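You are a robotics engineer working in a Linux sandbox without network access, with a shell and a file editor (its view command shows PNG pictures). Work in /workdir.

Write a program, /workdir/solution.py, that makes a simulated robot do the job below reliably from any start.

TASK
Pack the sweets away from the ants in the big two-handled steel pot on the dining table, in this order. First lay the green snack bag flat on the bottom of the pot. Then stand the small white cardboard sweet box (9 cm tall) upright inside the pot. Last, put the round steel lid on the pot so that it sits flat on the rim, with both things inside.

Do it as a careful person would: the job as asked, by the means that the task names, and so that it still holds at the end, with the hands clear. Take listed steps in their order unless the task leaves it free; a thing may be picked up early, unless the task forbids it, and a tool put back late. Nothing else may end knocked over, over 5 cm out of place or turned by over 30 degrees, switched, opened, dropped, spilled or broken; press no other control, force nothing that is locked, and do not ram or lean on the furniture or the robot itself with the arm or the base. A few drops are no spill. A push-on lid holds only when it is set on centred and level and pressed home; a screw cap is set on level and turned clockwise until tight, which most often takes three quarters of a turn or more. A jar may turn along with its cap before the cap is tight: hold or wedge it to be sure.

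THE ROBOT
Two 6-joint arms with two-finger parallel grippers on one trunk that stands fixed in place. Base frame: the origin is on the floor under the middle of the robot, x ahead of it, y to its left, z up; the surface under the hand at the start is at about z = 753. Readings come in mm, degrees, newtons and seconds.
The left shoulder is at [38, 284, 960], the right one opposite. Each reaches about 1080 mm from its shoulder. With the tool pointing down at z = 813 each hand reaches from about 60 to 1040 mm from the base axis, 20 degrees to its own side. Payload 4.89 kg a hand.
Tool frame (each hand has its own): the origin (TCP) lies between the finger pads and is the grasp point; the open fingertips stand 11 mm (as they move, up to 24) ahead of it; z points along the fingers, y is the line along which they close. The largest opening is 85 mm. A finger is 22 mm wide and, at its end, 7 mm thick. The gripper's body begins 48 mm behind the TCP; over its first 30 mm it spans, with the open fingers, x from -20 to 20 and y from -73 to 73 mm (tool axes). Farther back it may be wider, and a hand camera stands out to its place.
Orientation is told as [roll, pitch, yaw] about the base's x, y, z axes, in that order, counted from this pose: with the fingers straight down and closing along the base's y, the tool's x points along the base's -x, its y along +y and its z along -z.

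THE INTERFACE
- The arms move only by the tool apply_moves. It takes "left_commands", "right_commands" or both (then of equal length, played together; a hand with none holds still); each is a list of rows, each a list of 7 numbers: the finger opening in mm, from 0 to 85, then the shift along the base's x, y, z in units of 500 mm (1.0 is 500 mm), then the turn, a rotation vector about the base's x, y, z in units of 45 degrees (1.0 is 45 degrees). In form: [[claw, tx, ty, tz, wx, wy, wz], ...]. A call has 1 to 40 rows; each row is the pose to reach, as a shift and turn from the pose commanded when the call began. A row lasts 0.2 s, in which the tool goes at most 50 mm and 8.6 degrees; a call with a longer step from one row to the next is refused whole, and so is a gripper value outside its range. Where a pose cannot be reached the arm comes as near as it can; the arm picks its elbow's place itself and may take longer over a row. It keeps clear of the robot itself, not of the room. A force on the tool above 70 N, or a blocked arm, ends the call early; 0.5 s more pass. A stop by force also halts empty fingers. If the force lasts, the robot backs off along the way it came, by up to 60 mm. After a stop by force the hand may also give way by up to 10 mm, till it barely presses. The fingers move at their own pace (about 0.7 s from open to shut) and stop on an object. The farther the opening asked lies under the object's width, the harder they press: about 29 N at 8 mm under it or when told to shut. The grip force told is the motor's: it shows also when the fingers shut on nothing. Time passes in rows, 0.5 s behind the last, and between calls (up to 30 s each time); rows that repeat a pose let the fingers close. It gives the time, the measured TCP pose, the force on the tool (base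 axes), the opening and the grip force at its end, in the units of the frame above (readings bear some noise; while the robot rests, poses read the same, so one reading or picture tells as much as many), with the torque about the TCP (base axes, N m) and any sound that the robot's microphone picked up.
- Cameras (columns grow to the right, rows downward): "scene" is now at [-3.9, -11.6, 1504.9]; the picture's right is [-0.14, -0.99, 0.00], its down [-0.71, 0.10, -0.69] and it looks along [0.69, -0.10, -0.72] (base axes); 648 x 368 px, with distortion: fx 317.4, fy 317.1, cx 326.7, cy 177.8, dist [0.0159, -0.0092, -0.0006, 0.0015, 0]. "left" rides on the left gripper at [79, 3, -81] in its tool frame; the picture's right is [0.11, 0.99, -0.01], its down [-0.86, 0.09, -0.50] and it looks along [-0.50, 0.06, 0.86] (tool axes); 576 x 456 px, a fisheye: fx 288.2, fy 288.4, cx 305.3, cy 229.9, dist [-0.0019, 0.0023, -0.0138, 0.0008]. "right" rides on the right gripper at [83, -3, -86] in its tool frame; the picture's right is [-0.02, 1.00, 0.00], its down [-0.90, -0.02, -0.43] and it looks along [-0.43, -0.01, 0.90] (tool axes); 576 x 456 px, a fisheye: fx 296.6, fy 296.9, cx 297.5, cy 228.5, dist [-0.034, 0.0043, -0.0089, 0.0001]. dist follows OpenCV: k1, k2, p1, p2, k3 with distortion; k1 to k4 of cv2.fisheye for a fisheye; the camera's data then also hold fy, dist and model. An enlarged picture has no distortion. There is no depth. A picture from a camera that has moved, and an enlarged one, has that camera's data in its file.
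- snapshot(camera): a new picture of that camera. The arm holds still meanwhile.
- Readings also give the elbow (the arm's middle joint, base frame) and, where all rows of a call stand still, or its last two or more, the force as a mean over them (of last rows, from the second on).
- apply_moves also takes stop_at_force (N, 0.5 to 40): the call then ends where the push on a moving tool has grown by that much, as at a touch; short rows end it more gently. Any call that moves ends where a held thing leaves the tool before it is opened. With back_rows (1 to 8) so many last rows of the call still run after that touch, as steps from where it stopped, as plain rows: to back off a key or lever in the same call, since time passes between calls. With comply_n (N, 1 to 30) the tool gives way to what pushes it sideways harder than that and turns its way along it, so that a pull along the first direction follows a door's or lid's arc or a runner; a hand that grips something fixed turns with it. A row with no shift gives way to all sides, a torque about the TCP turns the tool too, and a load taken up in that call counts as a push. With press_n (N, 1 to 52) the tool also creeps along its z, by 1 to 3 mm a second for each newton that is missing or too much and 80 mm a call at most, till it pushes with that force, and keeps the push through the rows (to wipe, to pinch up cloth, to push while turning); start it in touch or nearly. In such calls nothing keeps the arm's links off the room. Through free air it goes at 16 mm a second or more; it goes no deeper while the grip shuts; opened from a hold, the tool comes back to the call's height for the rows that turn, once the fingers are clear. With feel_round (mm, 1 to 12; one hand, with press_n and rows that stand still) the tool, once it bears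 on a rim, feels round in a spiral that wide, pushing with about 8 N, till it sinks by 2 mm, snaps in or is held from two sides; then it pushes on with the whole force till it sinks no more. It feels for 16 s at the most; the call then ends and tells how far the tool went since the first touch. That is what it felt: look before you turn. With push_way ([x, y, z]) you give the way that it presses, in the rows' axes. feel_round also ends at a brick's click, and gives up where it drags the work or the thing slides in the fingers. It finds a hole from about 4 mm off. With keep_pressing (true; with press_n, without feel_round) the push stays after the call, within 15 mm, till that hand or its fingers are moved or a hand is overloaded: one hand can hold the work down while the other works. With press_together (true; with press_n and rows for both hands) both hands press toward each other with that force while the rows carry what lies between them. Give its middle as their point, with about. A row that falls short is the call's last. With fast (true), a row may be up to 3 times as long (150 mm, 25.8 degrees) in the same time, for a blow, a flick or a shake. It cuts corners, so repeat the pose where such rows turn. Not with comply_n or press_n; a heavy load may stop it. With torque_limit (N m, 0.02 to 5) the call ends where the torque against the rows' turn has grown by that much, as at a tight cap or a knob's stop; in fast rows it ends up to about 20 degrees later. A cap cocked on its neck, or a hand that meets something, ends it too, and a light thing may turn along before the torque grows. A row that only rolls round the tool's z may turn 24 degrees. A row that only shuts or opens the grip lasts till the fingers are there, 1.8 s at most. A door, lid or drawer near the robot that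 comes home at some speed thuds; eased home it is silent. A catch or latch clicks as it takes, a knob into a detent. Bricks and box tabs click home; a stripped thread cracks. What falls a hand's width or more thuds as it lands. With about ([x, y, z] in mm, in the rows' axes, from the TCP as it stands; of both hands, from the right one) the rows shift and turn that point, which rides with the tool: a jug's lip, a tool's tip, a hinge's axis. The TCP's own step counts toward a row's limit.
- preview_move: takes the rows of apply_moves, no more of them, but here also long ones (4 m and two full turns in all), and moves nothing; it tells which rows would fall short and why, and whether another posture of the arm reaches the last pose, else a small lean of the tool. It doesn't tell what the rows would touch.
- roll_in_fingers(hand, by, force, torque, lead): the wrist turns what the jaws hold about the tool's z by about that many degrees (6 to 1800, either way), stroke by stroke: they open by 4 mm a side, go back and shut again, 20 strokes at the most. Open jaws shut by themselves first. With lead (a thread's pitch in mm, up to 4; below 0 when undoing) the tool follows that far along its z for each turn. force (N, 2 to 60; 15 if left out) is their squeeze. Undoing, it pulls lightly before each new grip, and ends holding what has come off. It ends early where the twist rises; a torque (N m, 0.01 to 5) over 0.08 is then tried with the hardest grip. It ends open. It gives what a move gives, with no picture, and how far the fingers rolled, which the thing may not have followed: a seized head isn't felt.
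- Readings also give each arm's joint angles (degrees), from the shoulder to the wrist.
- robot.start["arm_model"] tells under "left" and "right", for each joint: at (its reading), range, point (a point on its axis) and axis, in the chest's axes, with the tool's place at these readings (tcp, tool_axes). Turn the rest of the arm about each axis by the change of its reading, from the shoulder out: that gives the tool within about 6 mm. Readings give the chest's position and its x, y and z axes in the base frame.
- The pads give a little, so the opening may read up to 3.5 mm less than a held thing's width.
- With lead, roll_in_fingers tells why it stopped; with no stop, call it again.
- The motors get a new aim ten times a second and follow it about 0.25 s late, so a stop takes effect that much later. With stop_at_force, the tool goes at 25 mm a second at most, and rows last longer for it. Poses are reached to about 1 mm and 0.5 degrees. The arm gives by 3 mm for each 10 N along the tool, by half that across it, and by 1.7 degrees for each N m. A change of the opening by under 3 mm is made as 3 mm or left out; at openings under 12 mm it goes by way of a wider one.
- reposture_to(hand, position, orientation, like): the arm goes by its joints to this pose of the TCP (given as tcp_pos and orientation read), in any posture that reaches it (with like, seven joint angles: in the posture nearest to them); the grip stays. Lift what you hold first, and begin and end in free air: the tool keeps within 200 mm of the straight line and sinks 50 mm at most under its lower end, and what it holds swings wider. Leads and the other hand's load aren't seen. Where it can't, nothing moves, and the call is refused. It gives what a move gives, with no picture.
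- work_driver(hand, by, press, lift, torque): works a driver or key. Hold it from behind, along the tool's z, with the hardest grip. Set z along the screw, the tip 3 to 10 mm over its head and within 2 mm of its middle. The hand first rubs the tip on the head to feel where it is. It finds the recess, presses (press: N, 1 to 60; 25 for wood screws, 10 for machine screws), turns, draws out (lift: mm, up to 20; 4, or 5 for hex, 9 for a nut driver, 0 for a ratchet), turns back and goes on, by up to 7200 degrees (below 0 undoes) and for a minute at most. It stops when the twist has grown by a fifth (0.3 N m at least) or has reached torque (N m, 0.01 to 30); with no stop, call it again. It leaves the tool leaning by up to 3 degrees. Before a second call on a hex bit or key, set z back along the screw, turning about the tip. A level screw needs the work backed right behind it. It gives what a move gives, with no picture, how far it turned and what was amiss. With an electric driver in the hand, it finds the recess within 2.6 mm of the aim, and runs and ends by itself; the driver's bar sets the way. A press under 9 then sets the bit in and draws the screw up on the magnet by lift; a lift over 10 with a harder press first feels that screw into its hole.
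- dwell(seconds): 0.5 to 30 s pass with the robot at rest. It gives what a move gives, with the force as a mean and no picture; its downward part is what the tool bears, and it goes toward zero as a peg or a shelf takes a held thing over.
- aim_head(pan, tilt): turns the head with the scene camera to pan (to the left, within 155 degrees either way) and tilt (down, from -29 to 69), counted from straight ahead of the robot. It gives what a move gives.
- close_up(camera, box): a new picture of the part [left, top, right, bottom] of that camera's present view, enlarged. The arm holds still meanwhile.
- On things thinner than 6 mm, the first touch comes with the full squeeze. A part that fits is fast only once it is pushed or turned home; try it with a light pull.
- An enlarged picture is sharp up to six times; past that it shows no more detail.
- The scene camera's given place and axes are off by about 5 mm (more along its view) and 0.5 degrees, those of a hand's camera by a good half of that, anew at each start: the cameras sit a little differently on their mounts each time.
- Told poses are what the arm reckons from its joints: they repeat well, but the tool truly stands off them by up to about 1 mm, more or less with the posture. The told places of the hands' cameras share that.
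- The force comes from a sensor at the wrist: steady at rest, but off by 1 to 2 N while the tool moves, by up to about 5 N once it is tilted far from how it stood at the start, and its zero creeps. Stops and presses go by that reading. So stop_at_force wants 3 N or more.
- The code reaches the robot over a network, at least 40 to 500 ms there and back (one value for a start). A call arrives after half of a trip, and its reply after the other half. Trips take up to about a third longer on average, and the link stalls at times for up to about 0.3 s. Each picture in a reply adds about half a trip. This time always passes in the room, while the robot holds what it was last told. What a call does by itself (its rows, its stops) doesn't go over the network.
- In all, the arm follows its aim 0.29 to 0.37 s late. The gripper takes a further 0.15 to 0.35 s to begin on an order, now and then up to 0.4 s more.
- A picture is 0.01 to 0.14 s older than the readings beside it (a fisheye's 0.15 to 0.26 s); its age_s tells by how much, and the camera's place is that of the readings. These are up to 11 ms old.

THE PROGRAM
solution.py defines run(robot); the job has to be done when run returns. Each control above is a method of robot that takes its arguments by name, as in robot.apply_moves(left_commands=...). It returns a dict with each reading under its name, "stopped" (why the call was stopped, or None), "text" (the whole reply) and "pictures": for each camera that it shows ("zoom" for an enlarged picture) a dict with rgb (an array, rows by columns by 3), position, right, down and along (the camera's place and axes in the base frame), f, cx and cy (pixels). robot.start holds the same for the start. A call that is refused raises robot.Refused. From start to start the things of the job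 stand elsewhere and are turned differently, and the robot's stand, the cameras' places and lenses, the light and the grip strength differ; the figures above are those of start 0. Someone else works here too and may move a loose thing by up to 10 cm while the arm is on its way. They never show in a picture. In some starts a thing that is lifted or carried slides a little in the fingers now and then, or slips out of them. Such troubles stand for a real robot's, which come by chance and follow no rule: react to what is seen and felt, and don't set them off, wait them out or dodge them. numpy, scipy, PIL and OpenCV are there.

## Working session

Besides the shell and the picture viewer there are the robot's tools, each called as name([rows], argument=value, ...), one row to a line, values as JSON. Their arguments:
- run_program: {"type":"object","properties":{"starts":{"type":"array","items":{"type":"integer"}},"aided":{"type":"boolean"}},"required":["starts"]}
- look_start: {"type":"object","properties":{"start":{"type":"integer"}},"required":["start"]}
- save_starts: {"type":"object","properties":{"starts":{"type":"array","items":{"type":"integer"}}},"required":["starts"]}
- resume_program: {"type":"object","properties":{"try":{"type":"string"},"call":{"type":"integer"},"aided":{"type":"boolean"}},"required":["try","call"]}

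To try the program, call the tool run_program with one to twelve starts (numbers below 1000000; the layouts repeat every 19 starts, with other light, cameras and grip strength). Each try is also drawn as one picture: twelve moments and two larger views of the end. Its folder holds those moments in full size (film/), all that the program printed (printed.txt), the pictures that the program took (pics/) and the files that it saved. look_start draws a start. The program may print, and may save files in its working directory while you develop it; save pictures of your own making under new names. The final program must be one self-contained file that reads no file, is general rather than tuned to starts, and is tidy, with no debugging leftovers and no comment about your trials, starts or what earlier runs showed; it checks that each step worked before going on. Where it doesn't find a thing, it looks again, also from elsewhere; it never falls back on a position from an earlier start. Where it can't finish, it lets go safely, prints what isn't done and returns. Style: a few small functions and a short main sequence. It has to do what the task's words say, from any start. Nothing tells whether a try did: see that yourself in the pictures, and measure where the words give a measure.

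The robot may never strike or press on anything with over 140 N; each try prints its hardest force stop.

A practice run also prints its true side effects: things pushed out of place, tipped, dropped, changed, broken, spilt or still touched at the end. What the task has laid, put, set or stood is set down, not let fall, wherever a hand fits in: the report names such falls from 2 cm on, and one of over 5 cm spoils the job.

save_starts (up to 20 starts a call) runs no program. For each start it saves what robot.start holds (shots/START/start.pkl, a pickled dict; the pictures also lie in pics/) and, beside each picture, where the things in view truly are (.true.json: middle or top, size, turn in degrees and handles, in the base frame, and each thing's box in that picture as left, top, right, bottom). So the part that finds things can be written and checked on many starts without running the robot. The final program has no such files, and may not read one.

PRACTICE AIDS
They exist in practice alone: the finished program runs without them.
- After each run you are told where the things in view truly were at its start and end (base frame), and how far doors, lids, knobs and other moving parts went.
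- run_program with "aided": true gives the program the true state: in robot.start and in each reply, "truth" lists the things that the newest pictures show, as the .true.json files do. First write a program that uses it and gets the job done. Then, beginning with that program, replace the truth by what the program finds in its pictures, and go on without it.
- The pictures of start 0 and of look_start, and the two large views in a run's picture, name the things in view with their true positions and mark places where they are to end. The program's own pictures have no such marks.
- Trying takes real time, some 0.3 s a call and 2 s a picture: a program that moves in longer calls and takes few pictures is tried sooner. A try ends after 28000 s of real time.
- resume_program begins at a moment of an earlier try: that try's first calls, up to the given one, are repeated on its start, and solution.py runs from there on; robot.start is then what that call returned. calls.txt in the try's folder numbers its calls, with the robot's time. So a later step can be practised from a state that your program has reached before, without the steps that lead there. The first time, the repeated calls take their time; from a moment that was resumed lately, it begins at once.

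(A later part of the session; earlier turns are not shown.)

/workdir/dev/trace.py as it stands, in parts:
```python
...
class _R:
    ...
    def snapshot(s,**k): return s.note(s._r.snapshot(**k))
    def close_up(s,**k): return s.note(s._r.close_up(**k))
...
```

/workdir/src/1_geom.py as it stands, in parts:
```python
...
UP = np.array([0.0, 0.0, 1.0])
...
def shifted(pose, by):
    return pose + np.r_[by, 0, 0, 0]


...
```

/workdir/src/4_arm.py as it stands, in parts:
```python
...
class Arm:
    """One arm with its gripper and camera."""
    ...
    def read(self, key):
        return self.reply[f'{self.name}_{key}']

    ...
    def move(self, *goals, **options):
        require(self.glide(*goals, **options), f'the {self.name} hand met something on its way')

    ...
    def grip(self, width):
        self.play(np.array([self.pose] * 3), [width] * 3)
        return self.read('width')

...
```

```bash
cd /workdir && cat src/5_job.py; cat dev/trace.py; cat dev/mk.sh
```

```text
# ---------------------------------------------------------------- looking around

AROUND = [(330, 0, 0, 0), (330, 0, 22, -5), (330, 0, 0, -28), (330, 0, -22, -5)]
INTO_POT = [(250, -50, 12, 0), (250, 50, -12, 0), (300, 0, 0, 0)]


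class Job:
    """The robot and what it has seen. `bag`, `box` and `lid` are set only while they are in or on the pot."""

    def __init__(self, robot):
        self.robot, self.arms = robot, [Arm(robot, 'left'), Arm(robot, 'right')]
        self.table, self.pan, self.overview = TABLE_HEIGHT, None, None
        self.pot = self.pot_from_head = self.bag = self.box = self.lid = None
        self.lid_place = self.free_place = self.box_as_set = None
        self.doubted, self.tried, self.pinches = [], collections.defaultdict(list), 0

    def on_table(self, thing):
        return np.r_[thing[:2], self.table]

    @property
    def floor(self):
        return self.on_table(self.pot) + POT_FLOOR * UP

    def nearest(self, thing):
        return min(self.arms, key=lambda arm: flat_length(thing[:3] - arm.base))

    def make_way(self, arm=None):
        """Withdraw every arm but the given one."""
        for other in self.arms:
            if other is not arm:
                other.withdraw()
        return arm

    def head_view(self, pan=0):
        if pan != self.pan:
            self.robot.aim_head(pan=pan, tilt=46)
            self.pan = pan
        return View(self.robot.close_up(camera='scene', box=[144, 58, 504, 268])['pictures']['zoom'], np.zeros(6))

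    def leads(self, see, name):
        """Places worth a closer look: where the head camera sees the thing, then where a hand's does from high up."""
        for pan in (0, -25, 25):
            if pan:
                self.make_way()
            found = see([self.head_view(pan) if pan else self.overview], self.on_table(720 * way(pan)), 480)
            if found is not None:
                yield self.on_table(found)
        for place in map(self.on_table, itertools.product((550, 800), (-400, -130, 140))):
            found = see(self.make_way(self.nearest(place)).survey(place + 120 * UP, AROUND), place, 200)
            if found is not None:
                yield self.on_table(found)
        raise Lost(f'the {name} was not found')

    def locate(self, see, name, height=90, stations=AROUND):
        """A thing's values, with the hand camera's views that show it."""
        for near in self.leads(see, name):
            for _ in range(2):
                views = self.make_way(self.nearest(near)).survey(near + height * UP, stations)
                found = see(views, near, 130)
                if found is None:
                    break
                if flat_length(found[:3] - near) < 60:
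                    return found, views
                near = self.on_table(found)

    def calibrate(self, arm):
        """Find the table's height and the hand camera's mounting error from views of the lid."""
        stations = [(290, -85, 0, 0), (330, 0, 0, -25), (290, 85, 0, 0), (400, 0, 20 * arm.side, 12)]
        for near in self.leads(see_lid, 'lid'):
            arm.camera_error[:] = 0
            views = self.make_way(arm).survey(near, stations)
            guess = np.r_[match(views, near, 130, lid_shape)[0][1], LID_RADIUS, 0, 0]
            lid, support = fit(views, lid_outline, guess, [20, 20, 15, 3, 0.02, 0.02], (12, 8, 4, 2, 2), calibrate=True)
            if support > 0.8:
                arm.table, self.lid_place = lid[2], lid[:3]
                self.table = np.mean([arm.table for arm in self.arms if arm.table])
                return

    def take_stock(self):
        """See where the pot stands and what is in it or on it."""
        self.make_way()
        self.overview = self.head_view()
        for arm in self.arms:
            if not arm.table:
                self.calibrate(arm)
        rim, views = self.locate(see_pot, 'pot', POT_HEIGHT, INTO_POT)
        self.lid = see_lid(views, rim[:3], 120) if stands(self.box) else None
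        if self.lid is None:
            self.pot, self.pot_from_head = rim, see_pot([self.overview], self.on_table(rim), 130)
            self.bag = see_bag(views, self.floor, 70)
            self.box = self.box_in_pot(views) if self.tried['box'] else None

    def box_in_pot(self, views):
        """In the shade the box is as grey as the steel; then its edges alone must show it where it was set down."""
        box = see_box(views, self.floor, 100)
        if box is not None or self.box_as_set is None:
            return box
        box, support = fit(views, box_outline, self.box_as_set, [5, 5, 1, 8, 0.3, 0.3, 0.3, 2, 2], (7, 5, 3, 2))
        return box if support > 0.5 else None

    def obstacles(self, views, thing):
        """Points on the upper edges of the pot and of what stands round a thing."""
        return np.vstack([standing_edges(views, self.on_table(thing), 200), circle(self.pot[:3], self.pot[3] - 2, 150)[0]])

    def confirm(self, name, view, outline, thing, light=1.0, least=0.6):
        """Make sure that a thing is still where it was measured. A place that was doubted and measured again stands."""
        now, support = fit([view], outline, thing, [4, 4, 2] + [0.5] * (len(thing) - 3), (6, 5, 3), light)
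        measured_again = any(np.linalg.norm(thing[:3] - place) < 3 for place in self.doubted)
        if (support < least or flat_length(now - thing) > 9) and not measured_again:
            self.doubted.append(thing[:3])
            raise Trouble(f'the {name} is no longer where it was')

    def confirm_pot(self, head_view):
        if self.pot_from_head is not None:
            self.confirm('pot', head_view, near_rim, self.pot_from_head, light=0.2, least=0.45)

    def choose(self, name, plans):
        """The best of the plans (merit, arm, grasp, ...). A grasp like one that was tried before counts for less."""
        def merit(plan):
            alike = [np.linalg.norm(tool_axes(plan[2][3:]) - axes) < 0.2 for axes in self.tried[name]]
            return plan[0] - 2 * sum(alike) ** 3

        best = max(plans, key=merit, default=None)
        require(best, f'no hand can get at the {name} and bring it to the pot')
        self.tried[name].append(tool_axes(best[2][3:]))
        self.make_way(best[1])
        return best[1:]


def room(arm, pose, width, obstacles):
    """How far hand and wrist stay from the obstacles, sideways or above them."""
    def gap(points):
        offsets = points[:, None] - obstacles
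        return np.maximum(flat_length(offsets), offsets[..., 2]).min()

    return min(gap(placed(pose, hand_outline(width))), gap(chain(arm.posture(pose).joints, 25)) - WRIST_RADIUS)


def room_in_pot(points, pot):
    """How far each set of points stays from the pot's wall and rim."""
    inside, above = pot[3] - POT_WALL - flat_length(points - pot[:3]), points[..., 2] - pot[2]
    return np.where(above < 0, inside, np.hypot(np.maximum(inside, 0), above)).min(-1)


# ---------------------------------------------------------------- the bag

PINCH_WIDTH, PINCH_LEAN, PINCH_DEPTH = 32, 52, 13

# The fingertips' way into the pot: distance from its middle toward the robot, height over its floor, lean.
# The hanging bag's far end meets the floor by the far wall, then the held end is drawn back and down.
LAYING = [(10, 295, 36), (0, 165, 35), (-65, 146, 34), (-66, 137, 34), (-32, 126, 34), (0, 113, 30), (20, 96, 18),
          (30, 72, 8), (35, 49, 1)]


def pinch_pose(point, heading, flip, lean, width):
    """The pose with the lower fingertip at the point and the hand leaned toward the heading."""
    return pose_with(point, [0, flip * width / 2, tip(width)], [-flip * lean, 0, heading - 90 * flip])


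def laying_path(job, arm, flip, shortening=0):
    """The poses along LAYING, kept clear of the rim, for a bag that creases have shortened by that share."""
    heading, path = bearing(-job.floor), []
    for distance, height, lean in LAYING:
        height -= min(height, BAG_LENGTH) * shortening
        pose = pinch_pose(job.floor + distance * way(heading) + height * UP, heading, flip, lean, 0)
        pose = arm.leaned(pose, [0, 0, tip(0)])
        path.append(shifted(pose, min(room_in_pot(placed(pose, hand_outline(0)), job.pot) - 6, 0) * way(heading)))


def bag_plans(job, bag, obstacles):
    """The ways to pinch a seal that stands off the table. Over the lid, the leaning hand is sure to find room."""
    middles, _, normals = bag_sides(bag)
    obstacles = obstacles[off_bag(bag, obstacles) > 5]
    for arm, end, flip in itertools.product(job.arms, (1, 3), (1, -1)):
        seal, outward = job.on_table(middles[end]), normals[end]
        grasp = pinch_pose(seal + 10 * outward + 6 * UP, bearing(outward), flip, PINCH_LEAN, PINCH_WIDTH)
        free = room(arm, grasp, PINCH_WIDTH, obstacles)
        if free > 5 and arm.reaches(grasp, 110) and arm.reaches(laying_path(job, arm, flip)).all():
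            merit = min(free, 40) + 15 * outward @ unit(job.lid_place - seal) + 15 * (arm is job.nearest(job.pot))
            droop = max(job.table + 13 - middles[end, 2], 0)
            yield merit - 12 * droop - abs(arm.posture(grasp).twist) / 50, arm, grasp, seal, outward, flip


def pinch_bag(job, arm, bag, seal, outward, flip):
    """Feel for the table beside the seal, slide one finger under the seal (deeper at each new try) and close on it."""
    def pose(distance, height, width=PINCH_WIDTH, lean=PINCH_LEAN):
        return pinch_pose(seal + distance * outward + height * UP, bearing(outward), flip, lean, width)

    arm.approach(pose(10, 45), PINCH_WIDTH)
    job.confirm('bag', arm.view(), bag_outline, bag)
    arm.move(pose(10, 12), step=5, stop_at_force=5)
    arm.touch_down(pose(10, -6))
    height = arm.pose[2] - pose(10, 0)[2] + 2
    arm.move(pose(10, height))
    job.confirm('bag', arm.view(), bag_outline, bag)
    depth = PINCH_DEPTH + 5 * min(job.pinches, 3)
    job.pinches += 1
    arm.move(pose(-depth, height), step=4)
    widths = [26, 26, 20, 20, 14, 14, 8, 8, 0, 0, 0, 0]
    arm.play(np.array([pose(-depth, height + 9 * (1 - width / PINCH_WIDTH), width) for width in widths]), widths)
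    arm.taken_at = arm.pose
    arm.move(pose(-20, 70, 0), pose(-45, 130, 0, 36), step=18)


def lay_bag(job):
    """lay the bag flat in the pot"""
    bag, views = job.locate(see_bag, 'bag', 60)
    if job.free_place is None:
        job.free_place = job.on_table(bag)
    arm, _, seal, outward, flip = job.choose('bag', bag_plans(job, bag, job.obstacles(views, bag)))
    over, lowered, *laying = laying_path(job, arm, flip, 0.12 * (job.pinches > 0))
    pinch_bag(job, arm, bag, seal, outward, flip)
    arm.travel(over, over[2], step=30)
    view = job.head_view()
    if see_bag([view], job.on_table(bag), 40) is not None:
        arm.taken_at = None
        raise Trouble('the bag stayed on the table')
    job.confirm_pot(view)
    arm.move(lowered, step=25)
    arm.move(*laying, step=12)
    arm.release(PINCH_WIDTH)


# ---------------------------------------------------------------- the box

GRIP_DEPTH = 12
BOX_SQUEEZE = 5.5  # Firm enough to carry the carton, light enough not to dent it.


def box_pose(held, turn, width, pitch, yaw):
    """The pose(s) that hold a box, turned so, at a point; pitch and yaw are the hand's against the box."""
    hand = turn * turn_of(np.stack(np.broadcast_arrays(0, pitch, yaw), -1))
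    return pose_with(held, [0, 0, tip(width) - 6], angles_of(hand))


def spot_in_pot(job, arm, size, pitch):
    """The pose with the most room in which to stand the box (width between the fingers, depth, grip height) beside the bag."""
    width, depth, height = size
    heading, radius, skew = (grid.ravel() for grid in np.meshgrid(range(0, 360, 8), range(56, 90, 3), [-15, 0, 15, 165, 180, 195]))
    feet = job.floor + radius[:, None] * way(heading)
    poses = box_pose(feet + height * UP, Rotation.identity(), width, pitch, heading + skew)
    reached = arm.reaches(poses, 60) & (arm.posture(poses).joints[..., 2].min(0) > CHAIR_HEIGHT + 25)
    if not reached.any():
        return -np.inf, None
    poses, feet = poses[reached], feet[reached]
    ring = chain(np.array([(1, 1, 0), (1, -1, 0), (-1, -1, 0), (-1, 1, 0), (1, 1, 0)]) * [depth / 2, width / 2, 0], 12)
    soles = placed(np.c_[feet, poses[:, 3:] * UP], ring)
    hands = placed(poses, hand_outline(width + 10))
    free = np.minimum.reduce([off_bag(job.bag, soles).min(-1), room_in_pot(soles, job.pot), room_in_pot(hands, job.pot)])
    return free.max(), poses[free.argmax()]


def room_at_box(arm, grasp, width, obstacles):
    possible = tool_axes(grasp[3:])[2, 2] < -0.65 and arm.reaches(grasp, 80)
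    return room(arm, grasp, width + 18, obstacles) - 4 if possible else -np.inf


def standing_plans(job, box, obstacles):
    """The ways to take the box by its top end. One that lies, or is hemmed in, is first stood where the bag was."""
    turn, height = box_turn(box), box[6] - GRIP_DEPTH
    held = box[:3] + turn.apply((height - box[6] / 2) * UP)
    stood_free = stands(box) and flat_length(box[:3] - job.free_place) < 30
    for arm, across, pitch in itertools.product(job.arms, (0, 1), [-65, -55, -45, *range(-32, 33, 8)]):
        width, depth = box[4 + across], box[5 - across]
        in_pot, spot = spot_in_pot(job, arm, (width, depth, height), pitch) if pitch > -45 else (-np.inf, None)
        outside = box_pose(job.free_place + height * UP, Rotation.identity(), width, pitch, bearing(job.free_place))
        for yaw in (90 - 90 * across, 270 - 90 * across):
            grasp = box_pose(held, turn, width, pitch, yaw)
            free = room_at_box(arm, grasp, width, obstacles)
            ease = min(free, 40) / 20 - abs(pitch) / 20 - abs(arm.posture(grasp).twist) / 200 + (arm is job.nearest(box))
            if free > 1 and in_pot > 0:
                yield min(free, in_pot, 15) + ease, arm, grasp, width, spot
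            if free > 1 and not stood_free and arm.reaches(outside, 60):
                yield min(free, 15) / 2 - 7 + ease, arm, grasp, width, outside


def clearing_plans(job, box, obstacles):
    """The ways to take a fallen box by its middle and lay it where the bag was, best with its top end toward the robot."""
    turn, pitches, skews = box_turn(box), [*range(-135, -59, 15), *range(60, 121, 15)], range(-22, 23, 11)
    for arm, yaw, pitch, skew, along in itertools.product(job.arms, range(0, 360, 90), pitches, skews, (0, 18, -18)):
        width, depth = box[[4, 5]] if yaw % 180 else box[[5, 4]]
        laid = turn_of([0, -90 * np.sign(pitch), bearing(job.free_place)]) * turn_about(-yaw * UP)
        grasp = box_pose(box[:3] + turn.apply(along * UP) + 4 * UP, turn, width, pitch, yaw + skew)
        spot = box_pose(job.free_place + laid.apply(along * UP) + (depth / 2 + 4) * UP, laid, width, pitch, yaw)
        free = room_at_box(arm, grasp, width, obstacles)
        if free > 0 and arm.reaches(spot, 60):
            ease = np.sign(pitch) - abs(skew) / 5 - (abs(along) + abs(abs(pitch) - 90)) / 20
            yield min(free, 20) / 2 - 17 + ease, arm, grasp, width, spot


def take(job, arm, name, outline, thing, grasp, width, squeeze):
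    """Go down round a thing that is so wide, making sure that it is still there, grip it and lift it."""
    arm.approach(shifted(grasp, 35 * UP), width + 18)
    job.confirm(name, arm.view(), outline, thing)
    arm.move(grasp, step=5, stop_at_force=5)
    job.confirm(name, arm.view(), outline, thing)
    if not width - squeeze + 1.8 < arm.grip(width - squeeze) < width + 7:
        arm.release(width + 18)
        raise Trouble(f'the {name} is not in the fingers')
    arm.taken_at = grasp
    arm.move(shifted(grasp, 25 * UP), step=8)


def find_box(job):
    """The box, in the pot or on the table, and the obstacles round it."""
    if job.box is not None:
        return job.box, circle(job.pot[:3], job.pot[3] - POT_WALL, 150)[0]
    box, views = job.locate(see_box, 'box')
    if job.tried['box'] and stands(box) and not foot_is_darker(views, box):
        box[7] += 180  # It has fallen on its head.
    obstacles = job.obstacles(views, box)
    offsets = box_turn(box).inv().apply((obstacles - box[:3]) * [1, 1, 0])
    return box, obstacles[(abs(offsets) > box[4:7] / 2 + 11).any(1)]


def stood_up(box, grasp, spot):
    """The values of a box that was taken at one pose and stood at another."""
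    carry = turn_of(spot[3:]) * turn_of(grasp[3:]).inv()
    return np.r_[spot[:3] + carry.apply(box[:3] - grasp[:3]), angles_of(carry * box_turn(box))[2], box[4:7], 0, 0]


def stand_box(job):
    """stand the box upright in the pot"""
    box, obstacles = find_box(job)
    plans = [*standing_plans(job, box, obstacles), *(() if stands(box) else clearing_plans(job, box, obstacles))]
    arm, grasp, width, spot = job.choose('box', plans)
    job.box_as_set = None
    take(job, arm, 'box', box_outline, box, grasp, width, BOX_SQUEEZE)
    if flat_length(spot[:3] - job.pot[:3]) < POT_RADIUS:
        inward = 15 * way(bearing(job.pot[:3] - spot[:3]))
        arm.travel(arm.leaned(shifted(spot, 180 * UP + inward), [0, 0, 60]), CARRY_HEIGHT, step=30)
        job.confirm_pot(job.head_view())
        arm.move(shifted(spot, 55 * UP + inward / 3), step=15)
        job.box_as_set = stood_up(box, grasp, spot)
    else:
        arm.travel(shifted(spot, 55 * UP), CARRY_HEIGHT if flat_length(spot - grasp) > 80 else job.table + 150, step=30)
    arm.set_down(spot, width + 10)


# ---------------------------------------------------------------- the lid

LID_HOVER, KNOB_SQUEEZE = 50, 12


def lid_plans(job, lid):
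    def pose(lid):
        turn = turn_of([lid[4], lid[5], 0]) * turn_of([0, pitch, bearing(lid[:3] - arm.base)])
        return pose_with(on_lid(lid, KNOB_MIDDLE * UP), [0, 0, 9], angles_of(turn))

    for arm, pitch in itertools.product(job.arms, range(0, -40, -3)):
        grasp, seat = pose(lid), pose(np.r_[job.pot, 0, 0])
        if arm.reaches(grasp, 60) and arm.reaches(seat, LID_HOVER + 15) and arm.reaches(grasp, seat[2] - grasp[2] + LID_HOVER + 15):
            yield pitch + (arm is job.nearest(job.pot)), arm, grasp, seat


def lid_sits(job):
    return job.lid is not None and flat_length(job.lid[:3] - job.pot[:3]) < 4.5 and np.hypot(*job.lid[4:]) < 2.5


def put_lid(job):
    """put the lid flat on the pot's rim"""
    lid = job.lid if job.lid is not None else job.locate(see_lid, 'lid')[0]
    arm, grasp, seat = job.choose('lid', lid_plans(job, lid))
    take(job, arm, 'lid', lid_outline, lid, grasp, 2 * KNOB_RADIUS, KNOB_SQUEEZE)
    arm.travel(shifted(seat, LID_HOVER * UP), seat[2] + LID_HOVER, step=25)
    job.confirm_pot(job.head_view())
    arm.set_down(seat, 70)


# ---------------------------------------------------------------- the job

ROUNDS = 22


def steps_left(job):
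    """The steps whose result is not seen, in their order."""
    done = {lay_bag: job.bag is not None, stand_box: stands(job.box), put_lid: lid_sits(job)}
    return [step for step in done if not done[step]]


def run(robot):
    job = Job(robot)
    for rounds_left in reversed(range(ROUNDS)):
        try:
            job.take_stock()
            if not steps_left(job) or not rounds_left:
                break
            steps_left(job)[0](job)
        except (Trouble, robot.Refused) as trouble:
            print(f'Trouble: {trouble}.')
            if isinstance(trouble, Lost):
                break
    for arm in job.arms:
        with contextlib.suppress(Trouble, robot.Refused):
            arm.withdraw()
    print('Not done: ' + '; '.join(step.__doc__ for step in steps_left(job)) if steps_left(job) else 'Done.')


# ================= DEV TRACE (appended for practice only)
import json, traceback
_LOG=[]; _J={}; _T={}
class _R:
    def __init__(s,r): s._r=r
    def __getattr__(s,k): return getattr(s._r,k)
    def snapshot(s,**k): return s.note(s._r.snapshot(**k))
    def close_up(s,**k): return s.note(s._r.close_up(**k))
    def note(s,r):
        _T.clear(); _T.update({t['name']:t for t in r.get('truth') or [] if 'centre' in t}); return r
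def _truth(f):
    t=_T.get(dict(see_pot='stock pot',see_lid='pot lid',see_bag='coconut candy bag',see_box='sweet box')[f])
    return '' if not t else '| T %s %s'%(t['centre'],'top %d z %s'%(t['top_z']-_J['job'].table,[int(c[2]-_J['job'].table) for c in t['corners']]) if 'corners' in t else 'yaw %s tilt %s'%(t['yaw'],t['tilt']))
def _t(): return round(max(a.reply['t'] for a in _J['job'].arms))
def _f(x): return None if x is None else np.round(x,1).tolist()
_vi=View.__init__
def _vinit(self,picture,error):
    _vi(self,picture,error); self.n=len(_LOG)
    cv2.imwrite(f'v{self.n:02d}.png',picture['rgb'][...,::-1])
    _LOG.append(dict(pic={k:(v.tolist() if hasattr(v,'tolist') else v) for k,v in picture.items() if k!='rgb'},err=error,pose=None,truth=dict(_T)))
View.__init__=_vinit
_hh=View.hide_hand
def _hide(self,pose,width): _hh(self,pose,width); _LOG[self.n].update(pose=pose.tolist(),width=width)
View.hide_hand=_hide
_S=[]
_fit=fit
def fit(*a,**k):
    r=_fit(*a,**k); _S.append(round(float(r[1]),2)); _J['fit']=r[0]
    if k.get('calibrate'): print(_t(),'cal',_f(r[0]),_S[-1],_f(a[0][0].error))
    return r
_match=match
def match(*a,**k):
    r=_match(*a,**k); _S.append('m%.2f'%r[0][0]); return r
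def _wrap_see(f):
    def g(views,near,span):
        _S.clear(); r=f(views,near,span); print(_t(),f.__name__,'v%d+%d'%(views[0].n,len(views)),_f(r),*_S,_truth(f.__name__) if len(views)>1 else '')
        _J['calls'].append((f.__name__,[v.n for v in views],_f(near),span)); return r
    return g
see_pot,see_lid,see_bag,see_box=map(_wrap_see,(see_pot,see_lid,see_bag,see_box))
_un=Job.confirm
def _conf(self,name,view,outline,thing,**k):
    r=False
    try: _un(self,name,view,outline,thing,**k); r=True
    finally: print(_t(),'unmoved',outline.__name__,'v%d'%view.n,r,_S[-1],_f((_J['fit']-thing)[:2]))
Job.confirm=_conf
_bp=Job.choose
def _ch(self,name,plans):
    plans=list(plans); r=_bp(self,name,plans); print(_t(),'plan',name,round(max(p[0] for p in plans),1),r[0].name,*[np.round(x).astype(int).tolist() for x in r[1:]]); return r
Job.choose=_ch
_play=Arm.play
def _pl(self,poses,widths,**o):
    _J['poses'].append((_t(),self.name,np.round(poses,1),widths[-1],'stop_at_force' in o))
    try: return _play(self,poses,widths,**o)
    finally:
        if self.reply.get('stopped'): print(_t(),'STOP',self.name,'left',_f((self.pose-poses[-1])[:3]),_f(self.read('ft_force')),'' if 'stop_at_force' in o else self.reply['stopped'])
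        elif 'reach' in self.reply.get('text',''): print(_t(),'REACH',_f(poses[-1]),_f(self.pose),[l[:200] for l in self.reply['text'].split('\n') if 'reach' in l])
        if 'heard' in self.reply.get('text',''): print(_t(),[l[:200] for l in self.reply['text'].split('\n') if 'heard' in l])
Arm.play=_pl
_gr=Arm.grip
def _grip(self,w): r=_gr(self,w); print(_t(),'grip',_f(w),r,self.read('finger_force')); return r
Arm.grip=_grip
_bip=Job.box_in_pot
def _bip2(self,views):
    if self.box_as_set is not None:
        b,s=_fit(views,box_outline,self.box_as_set,[5, 5, 1, 8, 0.3, 0.3, 0.3, 2, 2], (7, 5, 3, 2)); print(_t(),'as_set',round(s,2),_f(b-self.box_as_set))
    return _bip(self,views)
Job.box_in_pot=_bip2
_ji=Job.__init__
def _jinit(self,robot): _ji(self,robot); _J['job']=self
Job.__init__=_jinit
_run=run
def run(robot):
    _J['calls']=[]; _J['poses']=[]
    with open('out.txt','w') as f, contextlib.redirect_stdout(f):
        try: _run(_R(robot))
        except Exception: print(traceback.format_exc())
    json.dump(dict(views=_LOG,calls=_J['calls'],poses=_J['poses']),open('log2.json','w'),default=lambda a:a.tolist())
    print(*[l for l in open('out.txt') if not l[0].isdigit()],sep='',end='')
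cd /workdir; cat src/[1-5]*.py "$@" > solution.py; python -c "import ast;ast.parse(open('solution.py').read())"; wc -l solution.py
```

```bash
cd /workdir && ls runs/041_start98 runs/041_start98/film | head -80; cut -c1-170 runs/041_start98/out.txt | head -40
```

```text
runs/041_start98:
calls.txt
film
film.png
log2.json
out.txt
pics
printed.txt
solution.py
v00.png
v01.png
v02.png
v03.png
v04.png
v05.png
v06.png
v07.png
v08.png
v09.png
v10.png
v11.png
v12.png
v13.png
v14.png
v15.png
v16.png
v17.png
v18.png
v19.png
v20.png
v21.png
v22.png
v23.png
v24.png
v25.png
v26.png
v27.png
v28.png
v29.png
v30.png
v31.png
v32.png
v33.png
v34.png
v35.png
v36.png
v37.png
v38.png
v39.png
v40.png
v41.png
v42.png
v43.png
v44.png
v45.png
v46.png
v47.png
v48.png

runs/041_start98/film:
00_0s.png
01_17s.png
02_36s.png
03_56s.png
04_79s.png
05_90s.png
06_118s.png
07_133s.png
08_161s.png
09_191s.png
10_212s.png
11_241s.png
6 see_lid v0+1 [521.7, 275.6, 753.0, 121.0, 0.0, -0.0] m0.81 0.92 0.82 
26 cal [507.1, 264.3, 756.9, 119.5, -0.0, 0.0] 0.98 [0.1, 1.6, -1.0, -0.0, -0.2, -0.0]
26 see_lid v0+1 [518.9, 274.2, 756.9, 120.4, -0.0, -0.0] m0.84 0.92 0.83 
50 cal [507.2, 263.8, 757.1, 118.9, -0.0, -0.0] 0.98 [1.5, 0.8, -6.1, -0.2, 0.3, 0.1]
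50 see_pot v0+1 [797.8, 166.3, 907.0, 118.6] m1.18 0.78 
68 see_pot v9+3 [780.6, 158.5, 907.1, 117.9] m1.24 0.98 | T [781.0, 158.0, 831.0] yaw 99.0 tilt 0
68 see_pot v0+1 [797.7, 166.3, 907.0, 118.6] m1.18 0.76 
68 see_bag v9+3 None m0.65 | T [479.0, -9.0, 770.0] top 26 z [15, 15, 15, 14]
68 see_bag v0+1 [488.5, -2.6, 773.5, 96.3, 0.4, 3.6, -0.1, -1.0, 4.7, -0.1, -0.6, -4.2, 0.1, 1.2, -4.1, 0.1] m2.12 0.98 
84 see_bag v12+4 [479.7, -8.4, 773.4, 96.5, 0.8, 2.6, -3.2, -0.4, 2.6, -2.5, -0.5, -2.9, -1.1, 0.1, -2.3, -1.2] m2.11 0.95 | T [479.0, -9.0, 770.0] top 26 z [15, 15, 15, 
90 plan bag 69.1 left [470, 78, 790, -52, 0, 6] [472, 60, 757] [0, 1, 0] 1
104 unmoved bag_outline v16 True 0.95 [0.2, 1.2]
110 STOP left left [0.4, -0.6, 10.5] [-0.6, 1.0, 3.4] 
111 STOP left left [0.2, -0.4, 10.4] [-0.5, 0.0, 4.6] 
112 unmoved bag_outline v17 True 0.78 [0.1, 1.7]
126 see_bag v18+1 None m0.18 
126 unmoved near_rim v18 True 0.94 [0.1, -0.2]
135 grip 32 32.0 0.1
142 see_pot v19+1 [797.4, 166.4, 907.0, 118.5] m1.19 0.77 
155 see_pot v20+3 [780.7, 158.6, 907.2, 117.9] m1.12 0.92 | T [781.0, 158.0, 831.0] yaw 99.0 tilt 0
155 see_pot v19+1 [797.5, 166.3, 907.0, 118.5] m1.19 0.76 
155 see_bag v20+3 None m0.64 | T [806.0, 122.0, 1067.0] top 378 z [357, 276, 260, 335]
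155 see_bag v19+1 None m1.01 
160 see_bag v23+1 None m0.99 
160 see_bag v24+1 None m0.87 
173 see_bag v25+4 None m0.53 | T [428.0, 461.0, 1123.0] top 433 z [413, 332, 316, 391]
183 see_bag v29+4 None m0.57 | T [428.0, 462.0, 1123.0] top 432 z [415, 404, 314, 393]
198 see_bag v33+4 None m0.68 | T [571.0, 171.0, 1065.0] top 382 z [305, 277, 269, 341]
212 see_bag v37+4 None m0.70 | T [426.0, 464.0, 1123.0] top 432 z [418, 403, 312, 396]
222 see_bag v41+4 None m0.70 | T [426.0, 463.0, 1123.0] top 431 z [418, 403, 312, 396]
237 see_bag v45+4 None m0.81 | T [805.0, 192.0, 1061.0] top 361 z [269, 254, 341, 361]
Trouble: the bag was not found.
Not done: lay the bag flat in the pot; stand the box upright in the pot; put the lid flat on the pot's rim
```

```bash
cd /workdir && grep "plan \| grip \|STOP\|Trouble\|see_box.*| T\|heard" runs/041_start108/out.txt | grep -v "None m" | sed 's/see_box \(v[^ ]*\) \(\[[^]]*\]\).*| T/see \1 \2 T/' | cut -c1-170
```

```text
75 plan bag 68.1 right [494, -138, 774, -52, 0, 2] [495, -157, 741] [0, 1, 0] 1
96 STOP right left [0.3, 0.1, 10.7] [-0.7, -2.2, 0.3] 
98 STOP right left [0.3, 0.6, 10.3] [-0.8, -2.1, 0.2] 
122 grip 32 32.0 0.0
155 see v23+4 [453.1, -391.5, 784.3, 153.4, 48.8, 29.2, 87.8, 0.5, -0.1] T [453.0, -391.0, 785.0] yaw 154.0 tilt 0
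155 plan box 12.1 right [456, -386, 830, 0, 25, 63] 49 [791, -144, 836, 0, 24, 76]
179 grip 43.3 48.0 17.2
184 STOP right left [-245.8, -186.9, 57.1] [0.7, 0.0, -0.4] stopped in row 13 (right hand): the held thing left the tool; the commanded pose is now the measured one
184 ['heard: thud']
Trouble: the load slipped out of the fingers.
217 see v33+4 [562.7, -395.0, 763.3, 337.1, 49.0, 29.4, 88.2, 0.0, 90.4] T [562.0, -395.0, 765.0] yaw -15.0 tilt 90
228 plan box -17.5 left [542, -386, 785, 0, 15, 157] 29 [518, -235, 786, 0, 15, -24]
250 grip 23.9 28.8 17.3
272 STOP left left [-0.1, 0.1, 8.4] [0.2, 0.6, 0.3] 
273 STOP left left [-0.0, 0.0, 8.4] [0.3, 0.2, 0.1] 
275 grip 39.4 40.0 0.1
312 see v43+4 [498.4, -225.3, 763.9, 155.8, 49.0, 29.4, 88.2, 0.0, 90.0] T [498.0, -225.0, 765.0] yaw -114.0 tilt 90
323 plan box -17.4 left [511, -231, 785, 0, -15, -24] 29 [509, -231, 786, 0, -15, -24]
343 grip 23.9 28.8 17.9
346 STOP left left [0.2, -0.2, 47.8] [0.2, 1.1, 0.1] stopped in row 5 (left hand): the held thing left the tool; the commanded pose is now the measured one
Trouble: the load slipped out of the fingers.
380 see v53+4 [497.5, -229.1, 764.7, 153.0, 49.1, 29.5, 88.5, -0.0, 90.4] T [497.0, -229.0, 765.0] yaw 64.0 tilt 90
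391 plan box -16.8 left [513, -237, 786, 0, 0, -27] 29 [513, -233, 787, 0, 0, -24]
Trouble: the box is no longer where it was.
441 see v62+4 [574.5, -266.3, 764.2, 154.0, 49.0, 29.4, 88.2, -0.0, 90.3] T [574.0, -266.0, 765.0] yaw -22.0 tilt 90
441 plan box -16.6 right [595, -276, 785, 0, 15, -26] 29 [518, -235, 786, 0, 15, -24]
468 grip 23.9 28.8 17.7
471 STOP right left [76.9, -41.8, 87.0] [0.9, 0.1, 1.0] stopped in row 5 (right hand): the held thing left the tool; the commanded pose is now the measured one
Trouble: the load slipped out of the fingers.
503 see v72+4 [597.7, -276.6, 765.1, 156.6, 48.9, 29.3, 88.1, 0.0, 90.3] T [597.0, -276.0, 765.0] yaw -106.0 tilt 90
514 plan box -16.5 left [589, -273, 784, 0, -30, -23] 29 [489, -222, 785, 0, -30, -24]
536 grip 23.8 28.8 17.1
542 STOP left left [0.2, 0.2, 21.2] [-0.2, 1.9, 1.1] stopped in row 21 (left hand): the held thing left the tool; the commanded pose is now the measured one
542 ['heard: thud']
Trouble: the load slipped out of the fingers.
576 see v82+4 [496.5, -224.2, 764.8, 155.8, 49.0, 29.4, 88.2, 0.0, 90.2] T [496.0, -224.0, 765.0] yaw -123.0 tilt 90
587 plan box -16.9 left [513, -232, 786, 0, 0, -24] 29 [513, -233, 787, 0, 0, -24]
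607 grip 23.9 28.8 17.7
620 STOP left left [0.6, -0.3, 10.4] [0.3, 1.3, 0.6] 
622 STOP left left [0.6, -0.3, 10.4] [0.2, 1.3, 0.5] 
624 grip 39.4 40.0 0.0
660 see v92+4 [497.8, -225.6, 764.1, 156.1, 49.0, 29.4, 88.2, 0.0, 90.2] T [497.0, -225.0, 765.0] yaw 65.0 tilt 90
671 plan box -17.3 left [509, -234, 785, 11, -15, -27] 29 [509, -231, 786, 0, -15, -24]
692 grip 23.9 28.8 17.2
706 STOP left left [0.4, -0.0, 7.8] [0.1, 1.7, 1.2] 
708 STOP left left [0.3, -0.0, 7.8] [0.2, 1.7, 1.7] 
710 grip 39.4 40.0 0.1
746 see v102+4 [497.6, -225.2, 764.2, 156.1, 49.0, 29.4, 88.2, 0.0, 90.1] T [497.0, -225.0, 765.0] yaw -114.0 tilt 90
757 plan box -17.3 left [510, -231, 785, 0, -15, -24] 29 [509, -231, 786, 0, -15, -24]
778 grip 23.9 28.8 17.5
786 STOP left left [-0.4, -0.1, 33.0] [0.5, 1.5, 1.3] 
788 STOP left left [-0.5, -0.1, 33.0] [0.7, 1.5, 1.4] 
790 grip 39.4 40.0 0.0
826 see v112+4 [501.1, -227.7, 764.6, 155.9, 49.0, 29.4, 88.2, 0.0, 90.3] T [501.0, -228.0, 765.0] yaw 69.0 tilt 90
837 plan box -17.4 left [508, -234, 784, 13, -30, -30] 29 [505, -229, 785, 0, -30, -24]
858 grip 23.9 28.8 17.8
872 STOP left left [-0.0, -0.2, 8.0] [-0.2, 2.0, 2.0] 
874 STOP left left [0.1, -0.2, 8.0] [0.2, 1.8, 2.0] 
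875 grip 39.4 40.0 0.1
912 see v122+4 [497.4, -225.2, 764.8, 155.8, 49.0, 29.4, 88.2, 0.0, 90.2] T [497.0, -225.0, 765.0] yaw -99.0 tilt 90
923 plan box -17.4 left [512, -236, 786, 11, 0, -24] 29 [513, -233, 787, 0, 0, -24]
944 grip 23.9 28.8 18.0
957 STOP left left [-0.2, 0.5, 8.4] [0.5, 1.2, 0.0] 
958 STOP left left [-0.2, 0.4, 8.4] [0.2, 1.5, 0.7] 
960 grip 39.4 40.0 0.1
996 see v132+4 [497.3, -224.6, 764.2, 156.0, 49.0, 29.4, 88.3, 0.0, 90.1] T [497.0, -224.0, 765.0] yaw 51.0 tilt 90
1008 plan box -17.3 left [506, -228, 783, 0, -30, -24] 29 [505, -229, 785, 0, -30, -24]
1028 grip 23.9 28.8 17.8
1041 STOP left left [-0.3, -0.1, 9.4] [0.2, 1.8, 2.0] 
1043 STOP left left [-0.3, -0.1, 9.4] [0.3, 1.8, 2.0] 
1045 grip 39.4 40.0 0.1
1081 see v142+4 [496.3, -224.8, 764.3, 155.9, 49.0, 29.4, 88.3, 0.0, 90.0] T [496.0, -225.0, 765.0] yaw 64.0 tilt 90
1081 plan box -17.3 right [505, -229, 784, 0, 30, 156] 29 [489, -221, 785, 0, 30, -24]
Trouble: the box is no longer where it was.
1143 see v152+4 [496.3, -224.8, 764.5, 155.9, 49.0, 29.4, 88.3, 0.0, 90.1] T [496.0, -225.0, 765.0] yaw 64.0 tilt 90
1154 plan box -17.4 left [511, -235, 786, -11, 0, 156] 29 [481, -218, 787, 0, 0, -24]
1177 grip 23.9 28.8 18.5
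1195 STOP left left [0.1, -0.4, 8.3] [0.5, 1.6, 0.6] 
1196 STOP left left [0.2, -0.5, 8.2] [0.8, 1.6, -0.1] 
1198 grip 39.4 40.0 0.0
1234 see v162+4 [498.9, -226.0, 764.1, 335.5, 49.0, 29.4, 88.3, 0.0, 90.0] T [499.0, -226.0, 765.0] yaw -100.0 tilt 90
1234 plan box -16.9 right [515, -233, 786, 0, 0, 155] 29 [481, -218, 787, 0, 0, -24]
1263 grip 23.9 28.8 17.8
1275 STOP right left [0.8, 0.3, 29.0] [1.1, -0.2, 1.7] 
1276 STOP right left [0.2, -0.3, 29.0] [-0.1, -0.5, 2.0] 
1278 grip 39.4 40.0 0.1
1312 see v172+4 [509.3, -231.0, 764.5, 155.6, 49.0, 29.4, 88.2, 0.0, 90.3] T [509.0, -231.0, 765.0] yaw -124.0 tilt 90
1312 plan box -16.9 right [526, -238, 786, 0, 0, 156] 29 [481, -218, 787, 0, 0, -24]
1342 grip 23.9 28.8 17.7
1359 STOP right left [0.0, -0.4, 9.2] [0.0, 0.5, 0.7] 
1361 STOP right left [0.0, -0.4, 9.2] [0.1, 0.4, 0.6] 
1362 grip 39.4 40.0 0.0
1398 see v182+4 [497.5, -226.1, 764.9, 335.0, 49.0, 29.4, 88.2, -0.0, 89.8] T [498.0, -226.0, 765.0] yaw 61.0 tilt 90
1398 plan box -16.7 right [508, -235, 786, -11, 15, 152] 29 [485, -220, 786, 0, 15, -24]
1428 grip 23.9 28.8 17.7
1446 STOP right left [0.3, -0.0, 8.1] [1.2, 0.2, 1.9] 
1448 STOP right left [0.3, -0.0, 8.1] [1.4, -0.1, 2.0] 
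1450 grip 39.4 40.0 0.2
1485 see v192+4 [497.5, -225.5, 764.4, 156.0, 49.0, 29.4, 88.2, 0.0, 90.0] T [497.0, -225.0, 765.0] yaw -140.0 tilt 90
1496 plan box -17.3 left [508, -234, 785, 11, -15, -27] 29 [509, -231, 786, 0, -15, -24]
1518 grip 23.9 28.8 17.7
1531 STOP left left [-0.0, -0.0, 7.5] [0.4, 1.3, 0.7] 
1533 STOP left left [-0.0, -0.0, 7.4] [0.3, 1.9, 1.4] 
1535 grip 39.4 40.0 0.0
1571 see v202+4 [496.8, -224.8, 764.1, 155.4, 49.1, 29.4, 88.4, 0.0, 90.2] T [496.0, -225.0, 765.0] yaw 58.0 tilt 90
1582 plan box -16.8 left [512, -235, 786, 11, 0, -25] 29 [513, -233, 787, 0, 0, -24]
1603 grip 23.9 28.8 17.3
1616 STOP left left [0.7, 0.2, 7.7] [0.4, 1.7, 0.3] 
1618 STOP left left [0.3, 0.2, 7.7] [-0.2, 1.6, 0.6] 
1620 grip 39.4 40.0 0.0
1656 see v212+4 [496.6, -224.7, 764.1, 156.0, 49.0, 29.4, 88.3, 0.0, 90.0] T [496.0, -224.0, 765.0] yaw -92.0 tilt 90
1656 plan box -17.3 right [509, -230, 785, 0, 15, 156] 29 [485, -220, 786, 0, 15, -24]
1685 grip 23.9 28.8 17.6
1704 STOP right left [0.6, -0.8, 8.2] [0.7, 0.2, 2.4] 
1705 STOP right left [0.7, -0.8, 8.2] [0.4, -0.1, 2.7] 
1707 grip 39.4 40.0 0.0
```

```bash
cd /workdir && grep "plan \| grip \|STOP\|Trouble\|see_box.*| T\|heard" runs/041_start139/out.txt | grep -v "None m" | sed 's/see_box \(v[^ ]*\) \(\[[^]]*\]\).*| T/see \1 \2 T/' | cut -c1-220; ls runs/041_start139 | head -20
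```

```text
101 plan bag 68.8 left [589, -6, 785, -52, 0, 2] [589, -25, 752] [0, 1, 0] 1
122 STOP left left [-0.4, -0.4, 10.6] [-0.9, -1.3, 1.7] 
124 STOP left left [0.5, -0.4, 10.4] [-0.3, -1.4, 1.5] 
150 grip 32 32.0 0.0
192 see v23+4 [602.3, -301.4, 796.5, 154.8, 49.2, 29.5, 88.7, 0.2, 0.1] T [602.0, -301.0, 796.0] yaw 155.0 tilt 0
192 plan box 3.4 right [602, -301, 846, 0, 0, -25] 30 [824, 23, 852, 0, 0, 12]
217 grip 24.0 29.2 17.8
221 STOP right left [-227.7, -322.1, -7.6] [0.2, 0.4, 0.1] stopped in row 6 (right hand): the held thing left the tool; the commanded pose is now the measured one
221 ['heard: thud, thud']
Trouble: the load slipped out of the fingers.
Trouble: the box was not found.
calls.txt
film
film.png
log2.json
out.txt
pics
printed.txt
solution.py
v00.png
v01.png
v02.png
v03.png
v04.png
v05.png
v06.png
v07.png
v08.png
v09.png
v10.png
v11.png
```

View /workdir/runs/041_start98/film.png

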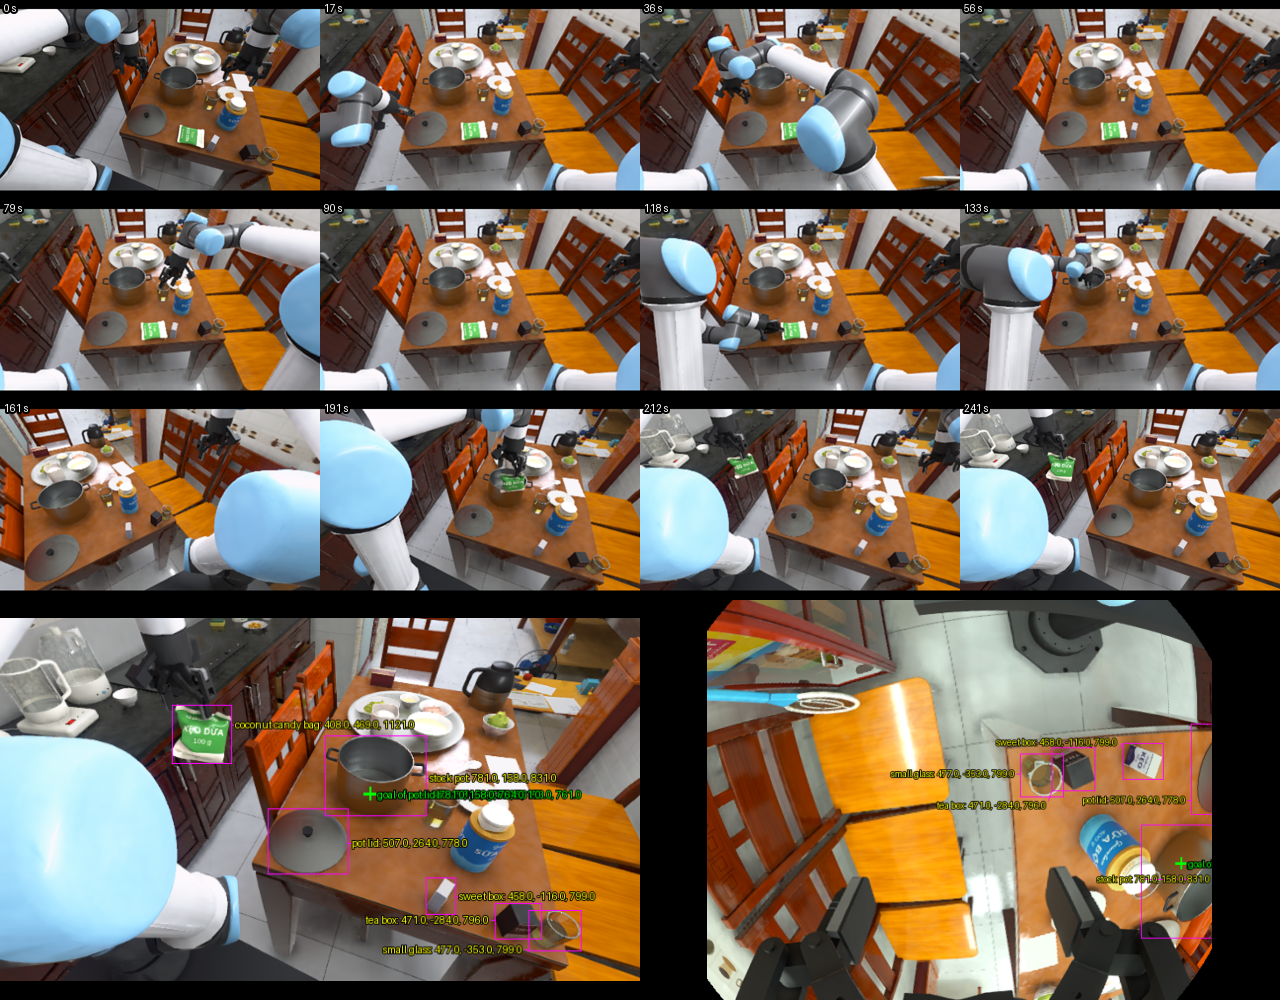

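```bash
cd /workdir && python -c "
import cv2,numpy as np
d='runs/041_start98/'
ims=[cv2.imread(d+f'v{n:02d}.png') for n in (17,18,19,20,21,22)]
ims=[cv2.resize(i,(576,456)) for i in ims]
cv2.imwrite('dev/v.png',np.vstack([np.hstack(ims[:3]),np.hstack(ims[3:])]))
"; sed -n 1,200p runs/041_start98/calls.txt | cut -c1-150 | sed -n 38,62p
```

```text
38 90.3 s apply_moves
39 94.7 s apply_moves
40 104.5 s apply_moves
41 104.6 s snapshot
42 107.0 s apply_moves
43 109.9 s apply_moves
44 111.4 s apply_moves
45 112.4 s apply_moves
46 112.5 s snapshot
47 114.8 s apply_moves
48 118.0 s apply_moves
49 120.3 s apply_moves
50 126.3 s apply_moves
51 126.4 s close_up
52 128.8 s apply_moves
53 133.3 s apply_moves
54 135.3 s apply_moves
55 137.5 s apply_moves
56 142.1 s apply_moves
57 142.2 s close_up
58 147.0 s apply_moves
59 147.2 s snapshot
60 151.7 s apply_moves
61 151.9 s snapshot
62 154.8 s apply_moves
```

View /workdir/dev/v.png

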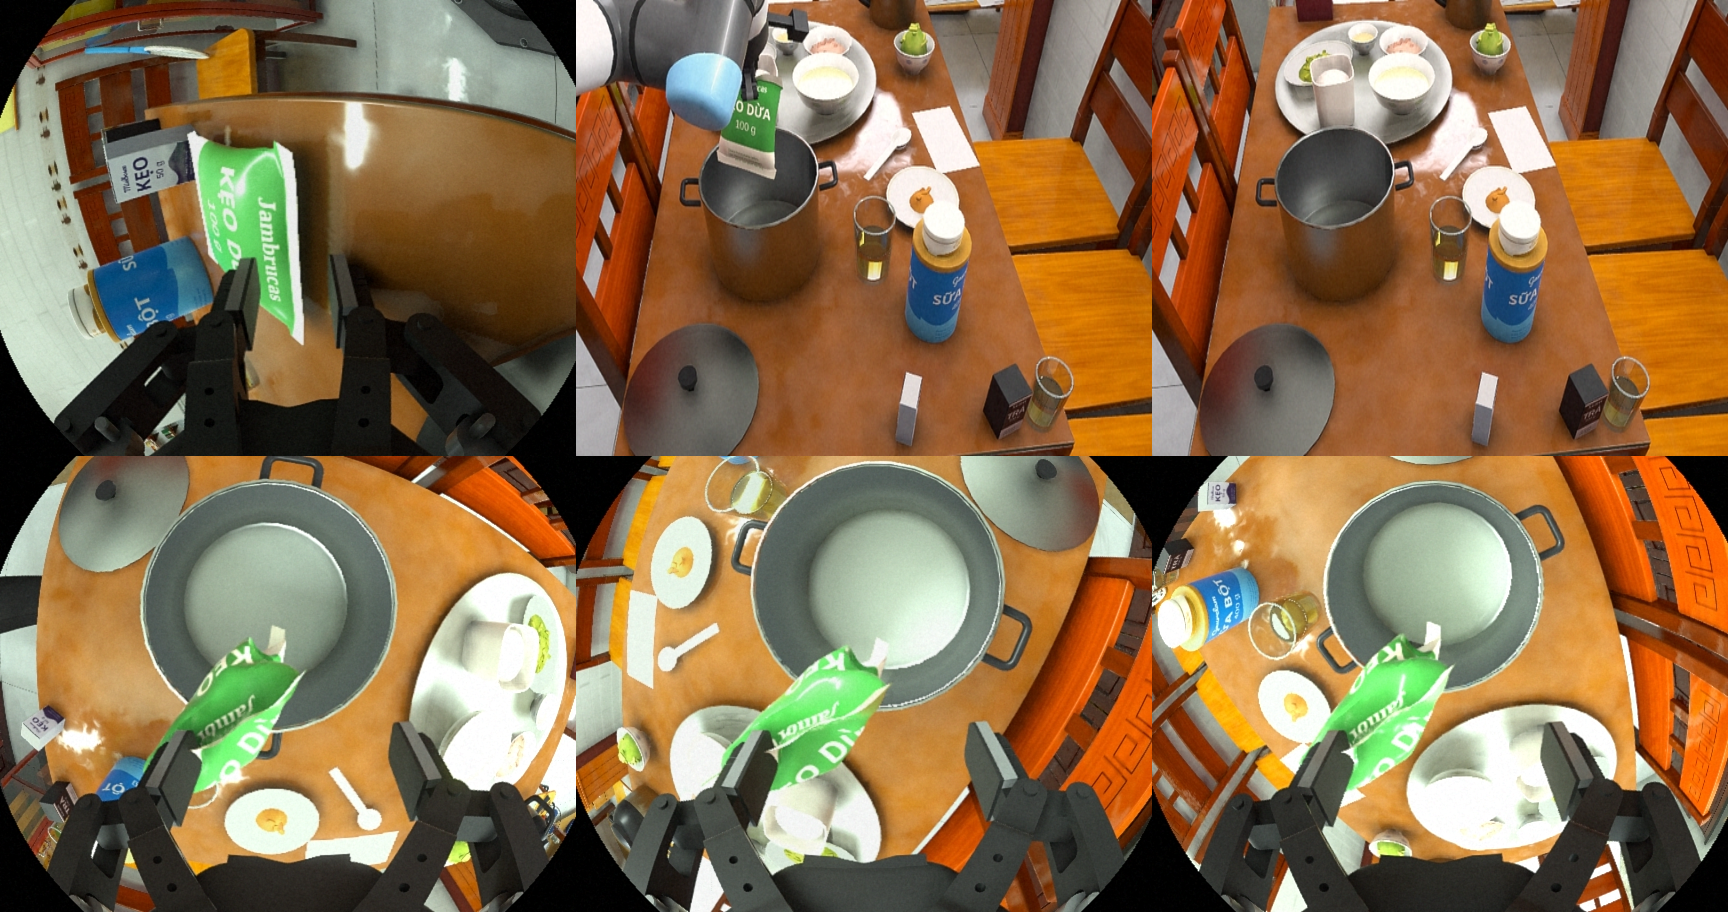

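```bash
cd /workdir && cat > dev/x_stuck.py <<'EOF'

def run(robot):
    arm=Arm(robot,'left'); arm.width=0
    ims=[]
    def shot(t):
        r=robot.snapshot(camera='left'); im=r['pictures']['left']['rgb'][...,::-1].copy()
        b=[x for x in r.get('truth') or [] if 'bag' in x['name'] and 'centre' in x]
        print(t,np.round(arm.pose),arm.read('width'),arm.read('ft_force'),b and (b[0]['centre'],b[0]['top_z']))
        cv2.putText(im,t,(10,30),0,1,(0,0,255),2); ims.append(im)
    def zoom(t):
        r=robot.close_up(camera='left',box=[170,190,430,396]); im=cv2.resize(r['pictures']['zoom']['rgb'][...,::-1],(576,456)); cv2.putText(im,t,(10,30),0,1,(0,0,255),2); ims.append(im)
    shot('held'); zoom('held')
    arm.grip(32); shot('open32'); zoom('open32')
    arm.move(shifted(arm.pose,55*UP),step=8); shot('up55'); zoom('up55')
    cv2.imwrite('s.png',np.vstack([np.hstack(ims[0::2]),np.hstack(ims[1::2])]))
EOF
sh dev/mk.sh dev/x_stuck.py
```

```text
991 solution.py
```

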